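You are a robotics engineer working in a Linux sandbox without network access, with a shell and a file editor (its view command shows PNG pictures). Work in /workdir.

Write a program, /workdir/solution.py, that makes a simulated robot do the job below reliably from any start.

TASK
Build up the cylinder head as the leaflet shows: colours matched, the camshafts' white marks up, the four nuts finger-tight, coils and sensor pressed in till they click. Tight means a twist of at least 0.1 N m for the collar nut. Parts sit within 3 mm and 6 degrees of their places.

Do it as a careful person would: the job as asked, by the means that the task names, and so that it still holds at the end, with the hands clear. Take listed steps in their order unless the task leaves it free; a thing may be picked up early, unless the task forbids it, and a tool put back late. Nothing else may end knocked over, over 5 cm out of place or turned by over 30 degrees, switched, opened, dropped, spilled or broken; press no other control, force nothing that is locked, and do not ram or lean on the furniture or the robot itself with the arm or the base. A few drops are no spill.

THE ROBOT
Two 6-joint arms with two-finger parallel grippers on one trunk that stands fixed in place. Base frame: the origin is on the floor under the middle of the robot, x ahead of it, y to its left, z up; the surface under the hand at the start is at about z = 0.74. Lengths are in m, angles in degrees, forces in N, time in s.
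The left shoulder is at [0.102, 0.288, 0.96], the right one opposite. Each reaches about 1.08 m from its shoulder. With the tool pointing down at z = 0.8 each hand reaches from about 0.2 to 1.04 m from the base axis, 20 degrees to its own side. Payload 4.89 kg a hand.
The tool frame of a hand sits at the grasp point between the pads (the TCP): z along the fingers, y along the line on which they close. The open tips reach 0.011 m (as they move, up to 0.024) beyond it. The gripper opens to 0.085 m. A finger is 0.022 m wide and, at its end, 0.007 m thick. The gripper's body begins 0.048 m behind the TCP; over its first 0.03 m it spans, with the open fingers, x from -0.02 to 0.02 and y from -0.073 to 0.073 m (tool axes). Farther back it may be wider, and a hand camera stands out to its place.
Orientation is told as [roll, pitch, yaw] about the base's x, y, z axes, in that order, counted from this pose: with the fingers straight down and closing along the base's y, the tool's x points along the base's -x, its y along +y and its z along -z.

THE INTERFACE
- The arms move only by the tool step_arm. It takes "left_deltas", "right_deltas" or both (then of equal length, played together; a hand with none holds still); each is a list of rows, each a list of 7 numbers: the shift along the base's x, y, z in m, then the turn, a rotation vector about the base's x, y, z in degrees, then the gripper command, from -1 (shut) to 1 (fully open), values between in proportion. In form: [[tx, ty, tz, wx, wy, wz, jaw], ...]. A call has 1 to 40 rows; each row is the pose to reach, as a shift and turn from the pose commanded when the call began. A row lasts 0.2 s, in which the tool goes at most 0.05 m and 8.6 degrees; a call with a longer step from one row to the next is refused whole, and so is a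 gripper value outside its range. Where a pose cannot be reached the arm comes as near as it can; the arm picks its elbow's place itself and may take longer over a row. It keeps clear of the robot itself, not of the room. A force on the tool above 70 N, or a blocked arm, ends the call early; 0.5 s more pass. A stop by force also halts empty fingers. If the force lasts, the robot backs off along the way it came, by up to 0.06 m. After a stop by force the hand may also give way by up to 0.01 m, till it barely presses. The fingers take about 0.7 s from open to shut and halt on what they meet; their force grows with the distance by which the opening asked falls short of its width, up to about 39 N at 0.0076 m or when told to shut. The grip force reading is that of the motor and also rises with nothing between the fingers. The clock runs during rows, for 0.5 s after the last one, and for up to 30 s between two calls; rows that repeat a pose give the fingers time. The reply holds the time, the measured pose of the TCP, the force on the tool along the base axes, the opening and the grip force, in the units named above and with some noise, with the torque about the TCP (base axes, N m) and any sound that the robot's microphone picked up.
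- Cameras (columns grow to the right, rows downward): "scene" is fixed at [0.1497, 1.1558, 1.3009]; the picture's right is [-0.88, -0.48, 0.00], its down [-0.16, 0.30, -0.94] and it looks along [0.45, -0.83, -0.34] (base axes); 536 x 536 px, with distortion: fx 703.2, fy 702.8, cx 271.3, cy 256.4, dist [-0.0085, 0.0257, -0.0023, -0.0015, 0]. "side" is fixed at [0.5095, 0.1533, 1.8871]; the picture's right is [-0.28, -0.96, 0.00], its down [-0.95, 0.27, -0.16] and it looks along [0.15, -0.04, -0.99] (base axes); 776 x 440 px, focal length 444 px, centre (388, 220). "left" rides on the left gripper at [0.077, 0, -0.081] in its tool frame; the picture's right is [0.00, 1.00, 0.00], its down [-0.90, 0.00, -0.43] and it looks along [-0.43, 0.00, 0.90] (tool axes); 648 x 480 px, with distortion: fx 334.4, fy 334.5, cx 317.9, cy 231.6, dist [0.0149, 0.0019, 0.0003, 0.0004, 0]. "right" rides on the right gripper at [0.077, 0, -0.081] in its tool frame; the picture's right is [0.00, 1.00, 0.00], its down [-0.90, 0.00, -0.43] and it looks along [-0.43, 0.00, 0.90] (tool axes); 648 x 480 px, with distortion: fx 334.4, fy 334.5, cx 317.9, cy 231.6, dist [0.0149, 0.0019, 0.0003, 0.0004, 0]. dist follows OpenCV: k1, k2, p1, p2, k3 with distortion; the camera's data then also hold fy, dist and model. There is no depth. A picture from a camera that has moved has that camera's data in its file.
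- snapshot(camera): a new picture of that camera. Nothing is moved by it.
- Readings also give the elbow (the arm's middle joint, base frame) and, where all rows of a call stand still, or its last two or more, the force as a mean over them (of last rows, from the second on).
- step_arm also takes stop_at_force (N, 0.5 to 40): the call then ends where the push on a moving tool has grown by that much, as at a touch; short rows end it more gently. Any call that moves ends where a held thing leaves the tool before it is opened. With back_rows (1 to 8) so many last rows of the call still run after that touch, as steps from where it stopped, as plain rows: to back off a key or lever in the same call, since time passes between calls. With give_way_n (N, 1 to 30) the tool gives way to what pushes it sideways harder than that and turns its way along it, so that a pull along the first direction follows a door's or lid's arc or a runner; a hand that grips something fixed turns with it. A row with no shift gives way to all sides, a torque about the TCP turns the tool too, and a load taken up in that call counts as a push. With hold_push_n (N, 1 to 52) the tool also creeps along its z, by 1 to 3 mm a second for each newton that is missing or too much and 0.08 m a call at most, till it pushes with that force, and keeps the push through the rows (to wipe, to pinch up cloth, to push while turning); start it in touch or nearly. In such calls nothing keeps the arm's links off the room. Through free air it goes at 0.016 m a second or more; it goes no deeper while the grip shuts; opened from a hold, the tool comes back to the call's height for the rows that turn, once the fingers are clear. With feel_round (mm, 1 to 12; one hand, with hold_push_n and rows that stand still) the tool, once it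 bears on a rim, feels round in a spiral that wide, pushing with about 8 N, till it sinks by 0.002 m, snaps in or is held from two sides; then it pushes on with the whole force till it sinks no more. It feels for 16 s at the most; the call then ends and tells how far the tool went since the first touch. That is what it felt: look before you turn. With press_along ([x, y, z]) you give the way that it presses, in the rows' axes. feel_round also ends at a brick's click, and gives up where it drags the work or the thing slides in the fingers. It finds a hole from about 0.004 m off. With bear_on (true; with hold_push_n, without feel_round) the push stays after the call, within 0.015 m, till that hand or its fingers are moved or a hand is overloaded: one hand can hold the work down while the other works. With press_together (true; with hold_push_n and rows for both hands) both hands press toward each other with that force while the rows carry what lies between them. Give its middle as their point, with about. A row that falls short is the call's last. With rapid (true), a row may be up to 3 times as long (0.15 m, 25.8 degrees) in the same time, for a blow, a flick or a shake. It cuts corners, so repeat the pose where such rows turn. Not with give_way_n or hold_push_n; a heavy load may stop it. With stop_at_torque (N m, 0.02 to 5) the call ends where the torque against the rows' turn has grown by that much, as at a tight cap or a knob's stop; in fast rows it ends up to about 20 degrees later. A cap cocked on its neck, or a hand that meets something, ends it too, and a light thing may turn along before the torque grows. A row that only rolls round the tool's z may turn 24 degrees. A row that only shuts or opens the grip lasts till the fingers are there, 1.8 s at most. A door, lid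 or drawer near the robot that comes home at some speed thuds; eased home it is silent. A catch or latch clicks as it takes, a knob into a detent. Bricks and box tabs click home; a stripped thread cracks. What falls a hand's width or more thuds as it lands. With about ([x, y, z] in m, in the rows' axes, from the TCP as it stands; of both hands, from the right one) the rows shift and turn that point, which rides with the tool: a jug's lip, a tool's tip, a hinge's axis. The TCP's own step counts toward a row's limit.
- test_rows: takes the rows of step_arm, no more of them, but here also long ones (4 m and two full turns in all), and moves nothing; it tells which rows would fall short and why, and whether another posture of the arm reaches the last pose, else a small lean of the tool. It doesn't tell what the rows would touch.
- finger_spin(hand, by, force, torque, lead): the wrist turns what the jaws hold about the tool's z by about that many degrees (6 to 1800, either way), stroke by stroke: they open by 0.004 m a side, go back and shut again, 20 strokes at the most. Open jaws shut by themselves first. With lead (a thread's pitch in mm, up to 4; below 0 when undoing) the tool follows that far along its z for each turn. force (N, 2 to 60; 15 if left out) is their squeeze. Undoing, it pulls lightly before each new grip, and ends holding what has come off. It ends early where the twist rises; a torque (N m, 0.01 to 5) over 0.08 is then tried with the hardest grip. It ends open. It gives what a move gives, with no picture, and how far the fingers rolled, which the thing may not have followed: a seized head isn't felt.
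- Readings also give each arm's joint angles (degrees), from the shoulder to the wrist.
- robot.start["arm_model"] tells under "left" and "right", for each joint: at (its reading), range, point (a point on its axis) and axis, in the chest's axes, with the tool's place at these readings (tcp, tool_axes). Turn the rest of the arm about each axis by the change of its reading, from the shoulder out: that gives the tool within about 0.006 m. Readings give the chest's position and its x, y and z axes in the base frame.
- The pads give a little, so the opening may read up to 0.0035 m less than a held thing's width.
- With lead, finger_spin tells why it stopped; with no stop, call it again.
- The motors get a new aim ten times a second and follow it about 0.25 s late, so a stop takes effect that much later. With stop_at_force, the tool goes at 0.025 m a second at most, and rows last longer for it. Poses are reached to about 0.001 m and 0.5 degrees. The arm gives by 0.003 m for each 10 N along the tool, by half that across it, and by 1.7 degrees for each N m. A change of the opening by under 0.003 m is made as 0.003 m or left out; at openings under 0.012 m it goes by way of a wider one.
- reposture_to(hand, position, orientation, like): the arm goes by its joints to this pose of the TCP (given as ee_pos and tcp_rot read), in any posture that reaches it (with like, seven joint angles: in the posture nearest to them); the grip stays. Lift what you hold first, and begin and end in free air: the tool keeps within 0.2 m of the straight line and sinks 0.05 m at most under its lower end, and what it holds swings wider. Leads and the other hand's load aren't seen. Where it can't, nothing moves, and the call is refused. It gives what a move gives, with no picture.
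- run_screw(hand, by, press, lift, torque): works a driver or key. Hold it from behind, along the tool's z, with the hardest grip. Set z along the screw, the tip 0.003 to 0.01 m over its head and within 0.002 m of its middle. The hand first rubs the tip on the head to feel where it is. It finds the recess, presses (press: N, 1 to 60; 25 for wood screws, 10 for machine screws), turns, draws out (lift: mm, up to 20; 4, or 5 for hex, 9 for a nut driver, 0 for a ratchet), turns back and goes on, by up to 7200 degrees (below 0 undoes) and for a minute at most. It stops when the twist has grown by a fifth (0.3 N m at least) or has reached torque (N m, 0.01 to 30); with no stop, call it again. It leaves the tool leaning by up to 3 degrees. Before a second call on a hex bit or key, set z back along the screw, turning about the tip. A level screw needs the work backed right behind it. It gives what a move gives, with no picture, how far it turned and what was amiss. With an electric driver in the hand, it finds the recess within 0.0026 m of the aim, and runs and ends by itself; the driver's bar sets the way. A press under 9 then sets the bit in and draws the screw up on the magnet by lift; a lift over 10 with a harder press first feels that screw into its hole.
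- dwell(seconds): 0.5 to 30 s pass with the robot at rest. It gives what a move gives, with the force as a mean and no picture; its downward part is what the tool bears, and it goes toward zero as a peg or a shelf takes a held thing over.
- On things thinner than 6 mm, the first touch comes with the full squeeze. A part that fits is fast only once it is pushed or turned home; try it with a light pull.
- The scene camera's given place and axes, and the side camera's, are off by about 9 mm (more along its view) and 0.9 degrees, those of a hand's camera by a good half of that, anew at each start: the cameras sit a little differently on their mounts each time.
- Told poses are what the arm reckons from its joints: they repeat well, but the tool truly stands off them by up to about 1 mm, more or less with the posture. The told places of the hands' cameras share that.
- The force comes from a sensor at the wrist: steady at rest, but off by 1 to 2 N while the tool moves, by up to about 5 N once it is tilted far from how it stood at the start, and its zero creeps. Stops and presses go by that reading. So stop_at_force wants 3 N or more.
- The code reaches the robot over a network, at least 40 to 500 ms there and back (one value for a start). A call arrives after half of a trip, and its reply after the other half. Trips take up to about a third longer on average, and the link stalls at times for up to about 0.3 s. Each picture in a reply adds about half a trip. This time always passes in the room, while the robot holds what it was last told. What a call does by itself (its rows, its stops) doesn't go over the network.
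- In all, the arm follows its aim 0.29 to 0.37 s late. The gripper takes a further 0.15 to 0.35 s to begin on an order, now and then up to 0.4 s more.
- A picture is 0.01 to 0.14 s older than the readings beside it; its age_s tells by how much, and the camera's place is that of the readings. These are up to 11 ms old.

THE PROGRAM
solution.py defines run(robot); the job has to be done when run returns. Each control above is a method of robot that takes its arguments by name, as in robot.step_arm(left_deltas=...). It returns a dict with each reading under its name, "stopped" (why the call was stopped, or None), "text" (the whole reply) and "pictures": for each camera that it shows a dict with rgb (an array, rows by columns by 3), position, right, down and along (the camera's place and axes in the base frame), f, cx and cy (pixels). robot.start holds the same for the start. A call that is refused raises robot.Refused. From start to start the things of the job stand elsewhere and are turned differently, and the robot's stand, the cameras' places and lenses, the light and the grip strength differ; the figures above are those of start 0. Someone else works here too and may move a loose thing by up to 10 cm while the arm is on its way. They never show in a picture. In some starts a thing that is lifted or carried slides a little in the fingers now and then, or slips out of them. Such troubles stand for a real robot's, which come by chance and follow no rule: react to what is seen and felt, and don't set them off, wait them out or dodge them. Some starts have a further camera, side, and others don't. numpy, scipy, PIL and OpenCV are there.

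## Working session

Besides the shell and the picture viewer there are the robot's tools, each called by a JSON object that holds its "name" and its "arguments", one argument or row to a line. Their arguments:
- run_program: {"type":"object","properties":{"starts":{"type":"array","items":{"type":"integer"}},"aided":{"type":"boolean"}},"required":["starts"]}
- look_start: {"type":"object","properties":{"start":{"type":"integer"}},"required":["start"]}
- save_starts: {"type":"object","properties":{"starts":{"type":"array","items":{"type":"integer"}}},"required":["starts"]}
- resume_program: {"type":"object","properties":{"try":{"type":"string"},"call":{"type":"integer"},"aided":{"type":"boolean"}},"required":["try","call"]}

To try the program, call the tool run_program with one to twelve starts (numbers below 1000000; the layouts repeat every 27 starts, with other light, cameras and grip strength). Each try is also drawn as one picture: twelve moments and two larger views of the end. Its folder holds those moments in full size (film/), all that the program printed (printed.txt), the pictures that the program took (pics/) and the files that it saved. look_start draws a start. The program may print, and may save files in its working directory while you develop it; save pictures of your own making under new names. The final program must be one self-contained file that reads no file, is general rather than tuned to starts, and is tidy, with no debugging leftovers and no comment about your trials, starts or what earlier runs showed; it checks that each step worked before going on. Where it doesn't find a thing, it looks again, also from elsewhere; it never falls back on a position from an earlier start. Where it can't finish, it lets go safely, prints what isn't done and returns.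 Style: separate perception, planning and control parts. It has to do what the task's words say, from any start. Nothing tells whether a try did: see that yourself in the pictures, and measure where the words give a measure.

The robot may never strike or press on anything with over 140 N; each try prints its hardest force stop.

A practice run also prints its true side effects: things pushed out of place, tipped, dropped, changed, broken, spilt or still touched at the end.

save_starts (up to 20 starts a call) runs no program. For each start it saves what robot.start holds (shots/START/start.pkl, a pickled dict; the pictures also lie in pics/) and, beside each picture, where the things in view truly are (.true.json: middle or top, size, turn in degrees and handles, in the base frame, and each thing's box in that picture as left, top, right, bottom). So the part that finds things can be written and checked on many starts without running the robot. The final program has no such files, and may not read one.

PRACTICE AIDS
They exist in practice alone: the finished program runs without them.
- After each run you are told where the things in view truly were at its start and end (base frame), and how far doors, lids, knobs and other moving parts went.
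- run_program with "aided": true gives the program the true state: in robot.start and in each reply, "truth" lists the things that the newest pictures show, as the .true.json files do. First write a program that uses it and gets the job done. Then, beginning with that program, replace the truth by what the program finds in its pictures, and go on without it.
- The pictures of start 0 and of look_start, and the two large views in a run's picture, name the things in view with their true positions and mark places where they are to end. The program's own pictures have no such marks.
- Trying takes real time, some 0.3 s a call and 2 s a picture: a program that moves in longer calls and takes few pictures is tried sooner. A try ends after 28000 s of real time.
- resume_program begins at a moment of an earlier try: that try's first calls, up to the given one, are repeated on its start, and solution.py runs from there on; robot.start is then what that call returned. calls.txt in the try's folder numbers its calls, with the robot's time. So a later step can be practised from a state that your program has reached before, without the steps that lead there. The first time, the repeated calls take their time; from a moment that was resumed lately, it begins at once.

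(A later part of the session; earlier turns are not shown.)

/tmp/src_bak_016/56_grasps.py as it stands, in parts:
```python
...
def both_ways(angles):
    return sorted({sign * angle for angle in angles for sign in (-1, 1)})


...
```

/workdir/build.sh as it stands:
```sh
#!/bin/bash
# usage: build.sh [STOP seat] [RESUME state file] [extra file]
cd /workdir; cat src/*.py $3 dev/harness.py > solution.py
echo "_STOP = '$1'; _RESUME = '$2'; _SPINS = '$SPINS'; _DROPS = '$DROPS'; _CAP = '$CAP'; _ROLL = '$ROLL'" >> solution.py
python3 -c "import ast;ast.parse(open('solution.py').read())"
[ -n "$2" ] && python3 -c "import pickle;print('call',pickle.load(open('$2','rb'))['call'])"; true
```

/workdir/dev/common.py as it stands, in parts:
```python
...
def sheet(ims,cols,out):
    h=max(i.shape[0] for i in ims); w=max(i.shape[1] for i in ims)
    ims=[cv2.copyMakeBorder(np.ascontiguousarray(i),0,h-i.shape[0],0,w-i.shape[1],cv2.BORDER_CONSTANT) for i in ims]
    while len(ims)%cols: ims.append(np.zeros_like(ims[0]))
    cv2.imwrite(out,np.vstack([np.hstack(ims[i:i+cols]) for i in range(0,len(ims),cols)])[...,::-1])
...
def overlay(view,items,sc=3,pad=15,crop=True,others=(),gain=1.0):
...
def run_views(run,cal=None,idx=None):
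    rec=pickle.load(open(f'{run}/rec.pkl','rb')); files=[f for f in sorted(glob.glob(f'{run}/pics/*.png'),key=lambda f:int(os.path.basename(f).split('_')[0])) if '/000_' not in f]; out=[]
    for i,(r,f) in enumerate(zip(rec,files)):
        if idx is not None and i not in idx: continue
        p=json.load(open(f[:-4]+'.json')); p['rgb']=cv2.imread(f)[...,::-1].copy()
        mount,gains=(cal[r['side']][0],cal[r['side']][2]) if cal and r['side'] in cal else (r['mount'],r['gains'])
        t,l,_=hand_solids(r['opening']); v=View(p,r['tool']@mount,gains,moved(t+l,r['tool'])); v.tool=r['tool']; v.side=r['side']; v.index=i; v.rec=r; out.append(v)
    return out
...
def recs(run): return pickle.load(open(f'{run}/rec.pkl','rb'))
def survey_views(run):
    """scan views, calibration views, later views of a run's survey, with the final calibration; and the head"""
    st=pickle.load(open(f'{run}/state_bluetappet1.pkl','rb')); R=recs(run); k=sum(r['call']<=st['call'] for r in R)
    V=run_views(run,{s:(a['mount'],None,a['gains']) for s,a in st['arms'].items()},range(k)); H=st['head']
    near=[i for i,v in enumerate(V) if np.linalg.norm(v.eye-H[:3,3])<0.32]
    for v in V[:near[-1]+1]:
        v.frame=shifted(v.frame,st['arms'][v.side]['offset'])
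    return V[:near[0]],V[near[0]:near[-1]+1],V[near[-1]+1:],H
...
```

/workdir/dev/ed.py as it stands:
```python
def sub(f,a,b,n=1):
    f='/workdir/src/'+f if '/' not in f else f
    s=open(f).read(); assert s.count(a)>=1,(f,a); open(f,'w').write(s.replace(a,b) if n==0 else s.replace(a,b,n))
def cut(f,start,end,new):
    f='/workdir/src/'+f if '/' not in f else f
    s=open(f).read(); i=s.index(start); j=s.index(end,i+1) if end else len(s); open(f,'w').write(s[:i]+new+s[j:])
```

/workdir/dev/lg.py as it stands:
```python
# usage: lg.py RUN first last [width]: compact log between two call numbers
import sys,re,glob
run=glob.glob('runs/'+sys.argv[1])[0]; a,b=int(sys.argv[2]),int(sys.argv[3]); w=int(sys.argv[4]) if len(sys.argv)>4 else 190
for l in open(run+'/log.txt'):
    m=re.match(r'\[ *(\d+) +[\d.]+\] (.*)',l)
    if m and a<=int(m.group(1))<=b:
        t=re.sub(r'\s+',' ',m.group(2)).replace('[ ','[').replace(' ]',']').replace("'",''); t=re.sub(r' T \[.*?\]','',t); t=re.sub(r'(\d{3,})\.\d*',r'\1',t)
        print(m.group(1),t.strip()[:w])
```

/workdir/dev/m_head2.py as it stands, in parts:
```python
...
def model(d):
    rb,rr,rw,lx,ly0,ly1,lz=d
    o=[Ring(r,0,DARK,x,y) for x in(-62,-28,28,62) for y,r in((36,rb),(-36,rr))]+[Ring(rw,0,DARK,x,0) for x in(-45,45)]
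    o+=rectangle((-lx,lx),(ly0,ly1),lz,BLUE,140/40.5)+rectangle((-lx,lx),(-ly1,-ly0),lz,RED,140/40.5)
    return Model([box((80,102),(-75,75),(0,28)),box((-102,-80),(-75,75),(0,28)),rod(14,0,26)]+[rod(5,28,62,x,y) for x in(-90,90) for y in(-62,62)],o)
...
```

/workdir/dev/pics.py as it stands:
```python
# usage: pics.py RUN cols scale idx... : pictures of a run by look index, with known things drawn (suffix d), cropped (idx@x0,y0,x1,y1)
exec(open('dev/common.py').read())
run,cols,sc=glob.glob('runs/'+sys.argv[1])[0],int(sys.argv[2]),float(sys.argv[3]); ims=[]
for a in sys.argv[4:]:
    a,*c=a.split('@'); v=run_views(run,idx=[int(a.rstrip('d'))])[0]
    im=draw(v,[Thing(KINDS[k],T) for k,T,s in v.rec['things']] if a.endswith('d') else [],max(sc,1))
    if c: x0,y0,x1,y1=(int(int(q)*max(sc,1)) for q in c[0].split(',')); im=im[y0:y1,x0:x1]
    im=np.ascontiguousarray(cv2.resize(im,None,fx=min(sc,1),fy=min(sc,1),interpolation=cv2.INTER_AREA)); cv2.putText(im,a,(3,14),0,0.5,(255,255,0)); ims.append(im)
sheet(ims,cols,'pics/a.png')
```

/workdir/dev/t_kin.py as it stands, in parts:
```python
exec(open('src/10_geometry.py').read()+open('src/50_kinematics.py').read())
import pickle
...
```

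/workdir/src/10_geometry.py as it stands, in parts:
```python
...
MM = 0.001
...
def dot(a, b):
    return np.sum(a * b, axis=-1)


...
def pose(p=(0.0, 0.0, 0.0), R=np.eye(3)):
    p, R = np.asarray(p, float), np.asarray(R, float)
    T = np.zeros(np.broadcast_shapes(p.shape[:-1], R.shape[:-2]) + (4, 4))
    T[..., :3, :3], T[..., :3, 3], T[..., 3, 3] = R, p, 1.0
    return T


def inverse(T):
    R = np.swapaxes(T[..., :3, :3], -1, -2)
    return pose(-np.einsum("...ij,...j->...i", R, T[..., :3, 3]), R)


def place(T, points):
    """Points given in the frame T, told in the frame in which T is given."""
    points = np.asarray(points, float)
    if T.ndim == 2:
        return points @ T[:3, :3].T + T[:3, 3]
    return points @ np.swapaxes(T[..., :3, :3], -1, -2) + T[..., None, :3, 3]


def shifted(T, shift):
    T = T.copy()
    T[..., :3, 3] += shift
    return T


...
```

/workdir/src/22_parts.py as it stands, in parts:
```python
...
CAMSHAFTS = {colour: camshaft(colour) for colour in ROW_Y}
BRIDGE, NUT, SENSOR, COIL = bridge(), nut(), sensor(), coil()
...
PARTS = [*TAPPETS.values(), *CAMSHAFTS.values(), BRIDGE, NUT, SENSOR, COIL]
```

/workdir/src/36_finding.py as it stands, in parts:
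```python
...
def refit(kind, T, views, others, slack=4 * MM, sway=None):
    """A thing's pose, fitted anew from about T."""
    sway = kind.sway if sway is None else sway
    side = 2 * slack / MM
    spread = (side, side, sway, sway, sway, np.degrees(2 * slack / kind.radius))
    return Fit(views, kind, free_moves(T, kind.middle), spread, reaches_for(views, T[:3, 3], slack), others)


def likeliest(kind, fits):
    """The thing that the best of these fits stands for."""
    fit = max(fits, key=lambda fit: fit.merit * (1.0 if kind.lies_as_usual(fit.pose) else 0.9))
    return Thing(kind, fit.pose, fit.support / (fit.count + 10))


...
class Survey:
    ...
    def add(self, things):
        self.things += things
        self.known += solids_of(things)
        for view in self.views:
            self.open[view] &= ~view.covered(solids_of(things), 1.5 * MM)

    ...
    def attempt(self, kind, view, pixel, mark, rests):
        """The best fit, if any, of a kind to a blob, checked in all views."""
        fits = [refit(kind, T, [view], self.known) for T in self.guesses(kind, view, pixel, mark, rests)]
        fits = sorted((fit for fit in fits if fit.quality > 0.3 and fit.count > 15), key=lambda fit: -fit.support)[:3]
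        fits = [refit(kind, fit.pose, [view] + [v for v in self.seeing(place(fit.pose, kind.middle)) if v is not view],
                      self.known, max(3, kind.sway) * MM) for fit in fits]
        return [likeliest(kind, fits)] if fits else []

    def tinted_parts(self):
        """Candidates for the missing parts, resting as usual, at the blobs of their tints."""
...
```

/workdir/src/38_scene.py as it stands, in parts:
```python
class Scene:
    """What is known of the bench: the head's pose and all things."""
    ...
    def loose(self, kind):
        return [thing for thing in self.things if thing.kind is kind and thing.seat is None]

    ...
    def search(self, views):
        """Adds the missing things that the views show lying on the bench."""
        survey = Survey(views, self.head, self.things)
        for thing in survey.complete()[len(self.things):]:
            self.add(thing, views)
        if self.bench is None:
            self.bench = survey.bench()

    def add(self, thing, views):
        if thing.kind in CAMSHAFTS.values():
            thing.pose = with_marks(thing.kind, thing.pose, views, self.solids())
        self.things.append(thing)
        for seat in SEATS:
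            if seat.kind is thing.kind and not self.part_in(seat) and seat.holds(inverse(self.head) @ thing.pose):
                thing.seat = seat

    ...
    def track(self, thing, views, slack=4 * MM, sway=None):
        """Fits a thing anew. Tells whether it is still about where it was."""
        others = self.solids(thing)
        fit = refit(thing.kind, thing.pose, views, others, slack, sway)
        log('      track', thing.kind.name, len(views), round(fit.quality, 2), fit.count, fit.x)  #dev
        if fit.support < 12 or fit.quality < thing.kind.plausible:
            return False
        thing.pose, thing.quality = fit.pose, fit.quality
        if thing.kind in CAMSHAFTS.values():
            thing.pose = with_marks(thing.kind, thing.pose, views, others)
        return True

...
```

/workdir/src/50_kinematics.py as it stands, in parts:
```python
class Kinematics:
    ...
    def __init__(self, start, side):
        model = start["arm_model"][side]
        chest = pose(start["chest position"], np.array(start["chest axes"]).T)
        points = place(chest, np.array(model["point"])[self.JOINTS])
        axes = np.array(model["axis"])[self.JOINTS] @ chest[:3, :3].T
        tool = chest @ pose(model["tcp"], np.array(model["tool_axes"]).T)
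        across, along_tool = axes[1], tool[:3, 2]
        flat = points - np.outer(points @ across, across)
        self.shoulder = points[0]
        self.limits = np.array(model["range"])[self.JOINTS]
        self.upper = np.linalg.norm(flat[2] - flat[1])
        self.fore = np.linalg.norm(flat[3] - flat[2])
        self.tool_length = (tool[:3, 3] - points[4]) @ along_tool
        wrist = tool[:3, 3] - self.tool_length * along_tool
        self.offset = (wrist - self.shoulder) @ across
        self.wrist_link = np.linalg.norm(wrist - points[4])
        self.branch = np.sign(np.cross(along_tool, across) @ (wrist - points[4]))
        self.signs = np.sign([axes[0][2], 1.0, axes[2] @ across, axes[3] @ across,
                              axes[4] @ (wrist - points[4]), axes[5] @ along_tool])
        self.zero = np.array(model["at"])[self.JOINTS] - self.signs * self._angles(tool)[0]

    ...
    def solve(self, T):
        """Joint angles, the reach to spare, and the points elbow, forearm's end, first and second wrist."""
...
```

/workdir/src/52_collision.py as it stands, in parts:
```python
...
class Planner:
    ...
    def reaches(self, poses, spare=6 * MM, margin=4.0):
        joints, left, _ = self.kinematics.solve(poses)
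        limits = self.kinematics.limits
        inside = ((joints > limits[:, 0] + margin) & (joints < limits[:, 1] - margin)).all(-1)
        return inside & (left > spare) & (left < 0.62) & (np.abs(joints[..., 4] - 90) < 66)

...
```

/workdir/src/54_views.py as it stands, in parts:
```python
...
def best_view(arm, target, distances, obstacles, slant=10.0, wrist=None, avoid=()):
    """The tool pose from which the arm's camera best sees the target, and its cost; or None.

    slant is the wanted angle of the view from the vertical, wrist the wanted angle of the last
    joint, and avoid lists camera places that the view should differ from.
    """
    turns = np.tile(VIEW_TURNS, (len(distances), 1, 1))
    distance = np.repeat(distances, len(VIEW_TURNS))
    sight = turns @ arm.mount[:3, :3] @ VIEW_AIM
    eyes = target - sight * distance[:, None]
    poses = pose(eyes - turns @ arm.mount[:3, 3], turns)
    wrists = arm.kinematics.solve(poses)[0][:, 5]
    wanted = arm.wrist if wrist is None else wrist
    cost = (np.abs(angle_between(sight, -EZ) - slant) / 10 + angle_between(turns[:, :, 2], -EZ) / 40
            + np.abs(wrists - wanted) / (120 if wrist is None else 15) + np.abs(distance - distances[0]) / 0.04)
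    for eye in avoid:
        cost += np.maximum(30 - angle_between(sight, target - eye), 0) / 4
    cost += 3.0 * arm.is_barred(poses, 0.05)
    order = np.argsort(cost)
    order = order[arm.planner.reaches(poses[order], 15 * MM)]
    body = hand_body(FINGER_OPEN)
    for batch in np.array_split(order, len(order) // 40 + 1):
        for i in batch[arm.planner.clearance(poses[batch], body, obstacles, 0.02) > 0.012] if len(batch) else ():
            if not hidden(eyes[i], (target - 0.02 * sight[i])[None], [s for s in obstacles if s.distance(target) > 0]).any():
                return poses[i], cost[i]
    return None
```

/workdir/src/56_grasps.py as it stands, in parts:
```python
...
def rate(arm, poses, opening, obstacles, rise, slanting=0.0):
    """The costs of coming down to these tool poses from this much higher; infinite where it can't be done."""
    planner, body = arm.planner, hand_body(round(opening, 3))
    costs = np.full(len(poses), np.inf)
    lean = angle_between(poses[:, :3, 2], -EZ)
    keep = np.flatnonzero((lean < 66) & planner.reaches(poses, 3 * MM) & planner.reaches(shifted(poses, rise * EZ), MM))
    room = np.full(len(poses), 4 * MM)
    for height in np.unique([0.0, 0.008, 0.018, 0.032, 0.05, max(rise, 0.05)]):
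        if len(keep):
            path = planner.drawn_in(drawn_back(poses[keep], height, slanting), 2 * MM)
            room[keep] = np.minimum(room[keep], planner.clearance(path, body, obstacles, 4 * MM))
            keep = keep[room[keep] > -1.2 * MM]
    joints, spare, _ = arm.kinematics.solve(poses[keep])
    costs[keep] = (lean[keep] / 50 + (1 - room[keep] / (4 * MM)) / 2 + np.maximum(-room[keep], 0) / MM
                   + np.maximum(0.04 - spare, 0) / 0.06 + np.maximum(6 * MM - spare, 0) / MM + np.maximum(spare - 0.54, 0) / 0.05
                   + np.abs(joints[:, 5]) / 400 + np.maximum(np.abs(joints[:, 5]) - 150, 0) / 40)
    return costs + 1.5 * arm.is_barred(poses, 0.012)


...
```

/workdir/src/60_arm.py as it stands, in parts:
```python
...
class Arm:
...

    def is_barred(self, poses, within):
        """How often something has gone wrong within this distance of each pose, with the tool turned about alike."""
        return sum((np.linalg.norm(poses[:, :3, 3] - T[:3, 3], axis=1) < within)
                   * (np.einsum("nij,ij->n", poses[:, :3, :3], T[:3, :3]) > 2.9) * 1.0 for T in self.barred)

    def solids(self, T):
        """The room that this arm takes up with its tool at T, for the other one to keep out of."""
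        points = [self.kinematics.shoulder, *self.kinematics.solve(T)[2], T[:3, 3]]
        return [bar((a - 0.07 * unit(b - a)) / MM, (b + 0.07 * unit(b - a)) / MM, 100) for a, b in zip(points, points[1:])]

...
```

```bash
cd /workdir && python3 dev/lg.py 017_start70 590 640 170 | grep -v "track\|\. l [0-9] \["; python3 dev/lg.py 017_start70 232 254 170 | grep "hand\|lowered\|head\|sits";  python3 dev/lg.py 017_start70 278 297 170 | grep look
```

```text
591 . look left 119
591 inspected bridge [623 312 750] [-0. -0. 1.]
591 == bridge 2 left cost 0.7 final False lean 0 0 to [0. 0. 1.]
594 . look left 120
594 last look [0.09 -0.05 -0.09]
595 . l 8 {stop_at_force: 5} [623 312 768] [0.2 0. 89.8] F [-0.1 0.3 -0.4] w 35.7 0.0
597 . l 5 {stop_at_force: 30} [624 312 779] [0.2 0.1 89.8] F [0. -0.3 -2.1] w 20.0 39.6
598 . l 11 [583 214 779] [0. -0.2 45.2] F [0.5 0.4 -1.4] w 20.0 39.2
599 . look left 121
599 in hand [0. -0.05 0.45 -0.01 -0.86 0.02] q 0.58 73 24 wide [-0.05 -0.03 0.68 -0.06 -1.03 0.03] 0.58 73 24
601 . l 12 {stop_at_force: 3.5} [584 214 768] [0. 0.4 45.3] F [0.3 -0.1 -0.7] w 20.0 40.0 stopped in row 8 (left hand): the force on the tool changed by as much as was asked;
604 . l 18 [328 688 1180] [0.1 0.3 44.8] F [-0.7 -0.2 -0.3] w 25.5 0.1
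605 . r 1 [328 -688 1180] [0. -0.5 -44.9] F [-0.5 -0.5 0.] w 84.7 0.0
606 . r 28 [615 224 869] [9.2 10.3 40.8] F [-0.8 -0.6 -0.8] w 84.7 0.0
607 . look right 122
607 inspected bridge [584 214 749] [-0. 0.01 1.]
607 == bridge 2 right cost 2.8 final True lean 1 0 to [0. 0. 1.]
608 . r 1 [615 224 869] [9.2 10.3 40.7] F [-0.6 -0.4 -0.8] w 35.7 0.2
609 . r 5 [584 214 806] [-0.1 -0.9 44.8] F [-0.8 -0.2 0.4] w 35.7 0.0
610 . look right 123
610 last look [-0.15 -0.16 0.16]
611 . r 7 {stop_at_force: 5} [584 214 775] [-0.1 -0.8 44.8] F [-0.2 -0.4 0.4] w 35.7 0.1
612 . r 1 [584 214 776] [0. -0.8 44.8] F [0. -0.2 0.5] w 20.0 39.8
613 . r 5 {stop_at_force: 30} [584 214 788] [-0.1 -0.8 44.8] F [-0.1 -0.5 -2.] w 20.0 39.6
614 . r 31 [714 -65.1 902] [-0.1 -0.1 0.5] F [-0.2 0. -1.5] w 20.0 39.8
615 . look right 124
615 in hand [0.04 0.11 0.2 0. -0.42 -0.13] q 0.52 70 19 wide [-0.35 -0.24 -2.78 -0.02 -6.93 0.54] 0.55 67 20
615 head seen off by [-0.14 0.36 -0.1]
616 . r 2 [715 -65.1 897] [0. 0.4 -0.1] F [-0.2 -0.3 -1.] w 20.0 39.8
617 . r 1 [715 -64. 897] [0. 0.4 -0.1] F [-0.4 -0.3 -1.1] w 20.0 39.9
618 . r 1 [715 -65.1 897] [0. 0.4 -0.1] F [-0.7 -0.3 -1.] w 20.0 39.4
619 . r 1 [714 -65. 897] [0. 0.4 -0.1] F [-0.5 -0.1 -1.1] w 20.0 39.5
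620 . r 19 {stop_at_force: 6.0} [714 -64.9 894] [0. -0.1 -0.1] F [-0.6 -0.7 -0.7] w 20.0 39.6 stopped in row 5 (right hand): the force on the tool changed by as much as was a
620 lowered [-0.08 -0.16 28.95] [-0.6 -0.7 -0.7]
621 . r 3 {hold_push_n: 10, press_along: [0, 0, -1], feel_round: 2.5} [718 -64.3 878] [0. -6.3 0.3] F [-0.5 -0.3 1.4] w 20.0 39.6 the right tool went since the first touch: [
621 FELT ROUND [3.32 0.44 13.25] [-0.5 -0.3 1.4]
622 . r 3 [718 -64.5 906] [0. -6.3 0.4] F [-0.1 -0.1 -1.5] w 20.0 39.7
623 . r 4 [715 -65.2 902] [0. 0.3 -0.1] F [-0.9 -0.5 -1.1] w 20.0 40.2
624 . look right 125
624 in hand [0.03 -0. -0.16 -0.01 -1.4 0.03] q 0.47 70 15 wide [-0.17 -0.3 -2.75 0. -6.9 0.67] 0.52 67 18
624 head seen off by [-0.04 0.52 -0.05]
625 . r 2 [715 -64.7 897] [-0.2 1.9 -0.1] F [-0.9 -0.4 -1.3] w 20.0 40.0
626 . r 19 {stop_at_force: 6.0} [715 -64.6 893] [-0.1 1.4 -0.1] F [-0.4 0. -1.] w 20.0 40.2 stopped in row 6 (right hand): the force on the tool changed by as much as was ask
626 lowered [-0.07 -0.04 28.63] [-0.4 0. -1.]
627 . r 3 {hold_push_n: 10, press_along: [0, 0, -1], feel_round: 2.5} [719 -63.5 878] [-0.2 -4.5 0.1] F [0.3 -0.6 1.9] w 20.0 40.0 the right tool went since the first touch: 
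627 FELT ROUND [4.03 1.06 13.13] [0.3 -0.6 1.9]
628 . r 3 [719 -63.7 905] [-0.2 -4.5 0.1] F [-0.1 -0.3 -1.6] w 20.0 40.3
629 . r 4 [715 -65.2 902] [-0.1 1.9 0.1] F [-0.5 -0.4 -0.5] w 20.0 39.6
630 . look right 126
630 in hand [0.01 -0.04 -0.23 -0.01 -1.52 -0.05] q 0.5 70 18 wide [-0.12 -0.14 -1.49 0.05 -4.8 0.23] 0.53 68 19
630 head seen off by [-0.11 0.25 -0.02]
631 . r 2 [716 -64.7 897] [0.2 3.4 0.1] F [-0.7 -0.2 -1.1] w 20.0 39.4
632 . r 19 {stop_at_force: 6.0} [715 -64.3 893] [0.1 2.9 0.1] F [-0.2 0. -1.] w 20.0 39.9 stopped in row 5 (right hand): the force on the tool changed by as much as was asked
632 lowered [-0.08 0.49 28.36] [-0.2 0. -1.]
633 . r 3 {hold_push_n: 10, press_along: [0, 0, -1], feel_round: 2.5} [720 -63.5 877] [-0.1 -2.9 0.1] F [0.4 -0.3 1.4] w 20.0 39.5 the right tool went since the first touch: 
633 FELT ROUND [4.32 1.29 13.16] [0.4 -0.3 1.4]
634 . r 3 [720 -63.5 906] [-0.1 -2.9 0.] F [-0.5 -0.4 -1.4] w 20.0 40.0
634 TROUBLE the bridge 2 does not go in
635 . r 1 [719 -63.6 906] [-0.1 -2.9 0.] F [-0.6 -0.3 -1.4] w 20.0 39.9
636 . r 26 [604 -164 787] [0. 3.1 89.6] F [0.2 -0.7 -1.7] w 20.0 40.1
637 . look right 127
637 in hand [0.15 0. -0.4 -0.02 0.19 -0.17] q 0.51 71 19 wide [0.14 -0.06 -1.3 0.02 -0.86 -0.07] 0.55 70 21
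638 . r 1 [605 -164 781] [0. 3.1 89.6] F [-0.3 -0.3 -1.2] w 20.0 39.5
639 . r 12 {stop_at_force: 3.5} [605 -164 775] [0. 3.2 89.6] F [0. -0.3 0.1] w 20.0 39.2 stopped in row 7 (right hand): the force on the tool changed by as much as was asked;
640 . r 1 [605 -164 775] [0. 3.2 89.6] F [-0.1 -0.2 0.1] w 25.5 0.0
247 in hand [0.39 -0.02 0.44 -0.01 -0.68 -0.02] q 0.75 73 37 wide [0.27 -0.02 0.59 -0.01 -0.76 -0.01] 0.81 73 41
247 head seen off by [0.17 -0.33 0.19]
249 . l 19 {stop_at_force: 6.0} [715 114 857] [0.1 0.4 0.3] F [0.5 -0.5 -1.] w 20.0 40.1 stopped in row 19 (left hand): the force on the tool changed by as much as was asked;
249 lowered [0.39 -0.03 0.41] [0.5 -0.5 -1.]
252 sits bridge 1 1 0.79 71 38 [21, 11, 18] [0.26 -0.06 -0.42 0.15 -0.98 0.19]
279 . look left 71
286 . look left 72
295 . look left 73
```

```bash
cd /workdir && python3 dev/pics.py 017_start70 3 1 70 71 119 122 124 127
```

```text
(no output)
```

View /workdir/pics/a.png

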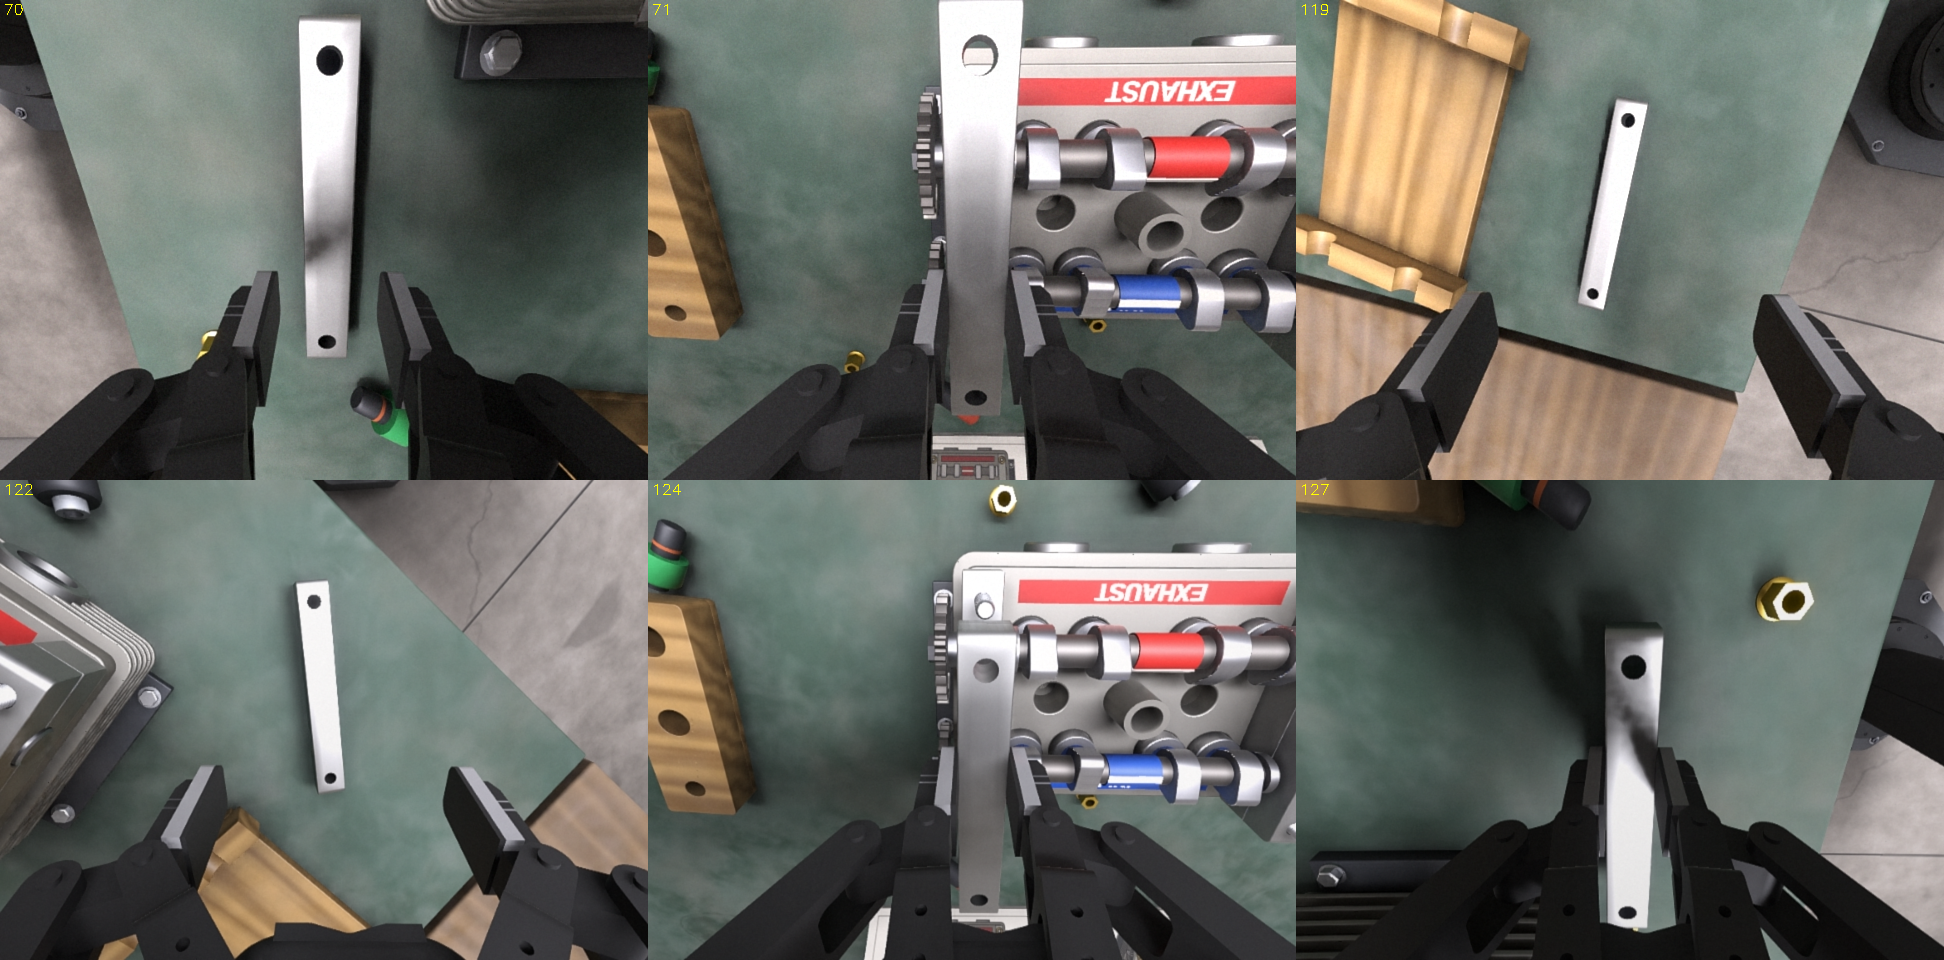

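```bash
cd /workdir && cat > /tmp/a.py <<'E'
exec(open('dev/common.py').read())
run='runs/017_start70'; R=recs(run); ims=[]
i1=[i for i,r in enumerate(R) if r['call']==247][0]
for v in run_views(run,idx=[i1,70,71,124]):
    r=v.rec
    if r['held']: T=v.tool@inverse(r['hold'])
    else: T=[T for k,T,s in r['things'] if k=='bridge' and not s][0]
    im=overlay(v,[(BRIDGE,T)],2,20,True)
    ims.append(im); print(v.index,v.side,v.focal,r['mount'][:3,3]*1000)
sheet(ims,4,'pics/a.png')
E
python3 /tmp/a.py
```

```text
64 left [334.4 334.5] [ 72.85  -2.64 -75.12]
70 left [334.4 334.5] [ 72.85  -2.64 -75.12]
71 left [334.4 334.5] [ 72.85  -2.64 -75.12]
124 right [334.4 334.5] [ 80.99  -6.55 -93.75]
```

View /workdir/pics/a.png

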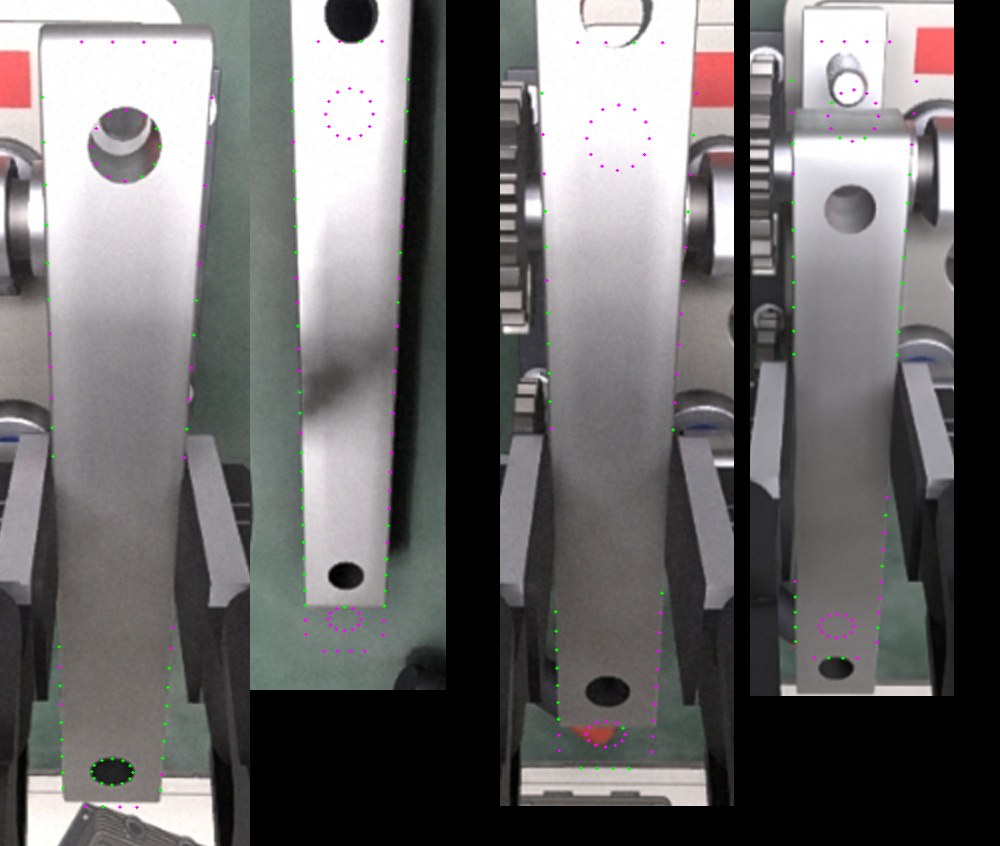

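```bash
cd /workdir && cat > /tmp/e.py <<'E'
exec(open('dev/ed.py').read())
sub('src/36_finding.py','''def likeliest(kind, fits):''','''def refit_lengthwise(kind, T, views, others, slack=4 * MM, sway=None):
    """Like refit, but a long part, most of whose edges don't tell a shift along it, is also tried so shifted."""
    fit = refit(kind, T, views, others, slack, sway)
    shifts = both_ways([8, 16, 24, 32]) if kind.radius > 0.04 else ()
    fits = [refit(kind, fit.pose @ pose(shift * MM * kind.axis), views, others, slack, sway) for shift in shifts]
    return max([fit] + fits, key=lambda other: other.merit + (other is fit) * (3 + 0.04 * fit.count))


def likeliest(kind, fits):''')
sub('src/36_finding.py','''        return [likeliest(kind, fits)] if fits else []

    def tinted_parts''','''        return [likeliest(kind, fits)] if fits else []

    def tinted_parts''')
sub('src/38_scene.py','fit = refit(thing.kind, thing.pose, views, others, slack, sway)','fit = refit_lengthwise(thing.kind, thing.pose, views, others, slack, sway)')
sub('src/38_scene.py','''    def add(self, thing, views):
        if thing.kind in CAMSHAFTS.values():
''','''    def add(self, thing, views):
        if thing.kind in PARTS:
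            thing.pose = refit_lengthwise(thing.kind, thing.pose, views, self.solids(), 3 * MM).pose
        if thing.kind in CAMSHAFTS.values():
''')
sub('src/50_kinematics.py','''        self.shoulder = points[0]
''','''        self.shoulder = points[0]
        self.other_shoulder = place(chest, np.array(model["point"][0]) * [1, -1, 1])
''')
sub('src/52_collision.py','''        joints, left, _ = self.kinematics.solve(poses)
''','''        """Whether the arm can take these poses, and without reaching across the other one's shoulder."""
        joints, left, points = self.kinematics.solve(poses)
        out, other = (point[..., :2] - self.kinematics.shoulder[:2] for point in (points[..., -1, :], self.kinematics.other_shoulder))
        passing = np.linalg.norm(out * np.clip(dot(out, other) / dot(out, out), 0, 1)[..., None] - other, axis=-1)
''')
sub('src/52_collision.py','return inside & (left > spare)','return inside & (passing > 0.29) & (left > spare)')
cut('src/60_arm.py','    def is_barred','    def solids(self, T)','''    def misgivings(self, poses, within):
        """A cost for each time that something went wrong above or below these poses; less if farther off or turned otherwise."""
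        costs = np.zeros(len(poses))
        for T in self.barred:
            distance = np.linalg.norm(poses[:, :2, 3] - T[:2, 3], axis=1)
            alike = np.einsum("nij,ij->n", poses[:, :3, :3], T[:3, :3]) > 2.9
            costs += 1.2 * (distance < within) * alike + 0.3 * (distance < within + 0.03)
        return costs

''')
sub('src/54_views.py','3.0 * arm.is_barred(poses, 0.05)','2.0 * arm.misgivings(poses, 0.05)')
sub('src/56_grasps.py','1.5 * arm.is_barred(poses, 0.012)','arm.misgivings(poses, 0.012)')
E
python3 /tmp/e.py; cat dev/t_plan.py | head -30; cat > /tmp/a.py <<'E'
exec(open('dev/common.py').read())
run='runs/017_start70'; R=recs(run)
scan,cal,later,H=survey_views(run); t0=time.time(); sc=Scene(H); sc.search(scan); print(time.time()-t0,[(t.middle*1000).round() for t in sc.loose(BRIDGE)])
for v in run_views(run,idx=[69,70,119,122]):
    T=[T for k,T,s in v.rec['things'] if k=='bridge' and not s][0]; t0=time.time()
    f=refit_lengthwise(BRIDGE,T,[v],[]); g=refit(BRIDGE,T,[v],[]); print(v.index,round(time.time()-t0,2),(inverse(T)@f.pose)[:3,3]*1000,round(f.quality,2),round(g.quality,2))
E
python3 /tmp/a.py; timeout 500 python3 dev/t_plan.py 17 10 2>&1 | tail -5 | cut -c1-300
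```

```text
exec(open('dev/common.py').read())
def topdown(sc,th,R=0.16,px=320,title=''):
    im=np.full((px,px,3),255,np.uint8); c=th.middle
    f=lambda P:np.int32(np.stack([px/2-(P[:,1]-c[1])/R*px/2,px/2-(P[:,0]-c[0])/R*px/2],-1))
    for s in sc.solids():
        cv2.polylines(im,[cv2.convexHull(f(s.corners()))],True,(0,0,0),1)
    for s in th.solids: cv2.fillConvexPoly(im,cv2.convexHull(f(s.corners())),(255,0,0))
    cv2.putText(im,title,(3,14),0,0.45,(0,0,255)); return im
for n in map(int,sys.argv[1:]):
    sc,arms=world(n); out=[]; t0=time.time()
    job=Job.__new__(Job); job.scene,job.arms,job.active=sc,arms,None
    for seat in SEATS:
        if not sc.loose(seat.kind): continue
        txt=''
        for k in range(5):
            th,m=job.next_part(seat)
            if m is None:
                txt+='NONE'
                cv2.imwrite(f'pics/none_{n:02d}_{seat.name.replace(" ","")}.png',topdown(sc,th,title=f'{n} {seat.name} {(th.middle*1000).round()}')[...,::-1])
                pickle.dump((sc.head,[(t.kind.name,t.pose,t.seat and t.seat.name) for t in sc.things],sc.bench,sc.things.index(th),n),open(f'/tmp/none_{n:02d}_{seat.name.replace(" ","")}.pkl','wb'))
                sc.things.remove(th); break
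            final=th.kind is seat.kind and np.linalg.norm(m.goal[:3,3]-(sc.head@seat.pose)[:3,3])<1e-3; th.pose=m.goal
            txt+=('' if th.kind is seat.kind else f'[{th.kind.name}]')+f"{m.arm.side[0]}{m.cost:.1f}({angle_between(m.take[:3,2],-EZ):.0f}>{angle_between((m.goal@m.hold)[:3,2],-EZ):.0f})"
            if final: th.seat=seat; break
            txt+='+' if th.pose[2,3]<0.765 or th.kind not in CAMSHAFTS.values() else '+C'
        if '+' in txt or 'NONE' in txt or m.cost>3.5: out.append(seat.name[0]+seat.name.split()[-1][0]+':'+txt)
    print(n,round(time.time()-t0),' '.join(out),flush=True)
9.214415788650513 [array([ 672., -195.,  749.]), array([ 818., -382.,  749.])]
69 0.08 [-0.49 13.83  0.29] 0.94 0.64
70 0.1 [ 0.29 15.02  0.37] 0.9 0.61
119 0.08 [ 0.08 12.73  0.06] 0.93 0.64
122 0.08 [-0.01 15.25  0.15] 0.95 0.63
17 27 n4:r2.3(12>12)+l0.1(0>0) ss:r1.2(0>0)+r3.4(60>30) c1:r4.5(44>45) c2:l8.2(18>3)+l3.2(56>30)
10 15 n4:r3.0(24>24)+r0.4(0>0) ss:r1.8(14>12)+r3.6(53>37) c2:r2.2(28>28)+r3.2(49>37)
```

```bash
cd /workdir && cp -r src /tmp/src_bak_017 && DROPS=0.45 SPINS=1 CAP=4500 ./build.sh
```

```text
(no output)
```

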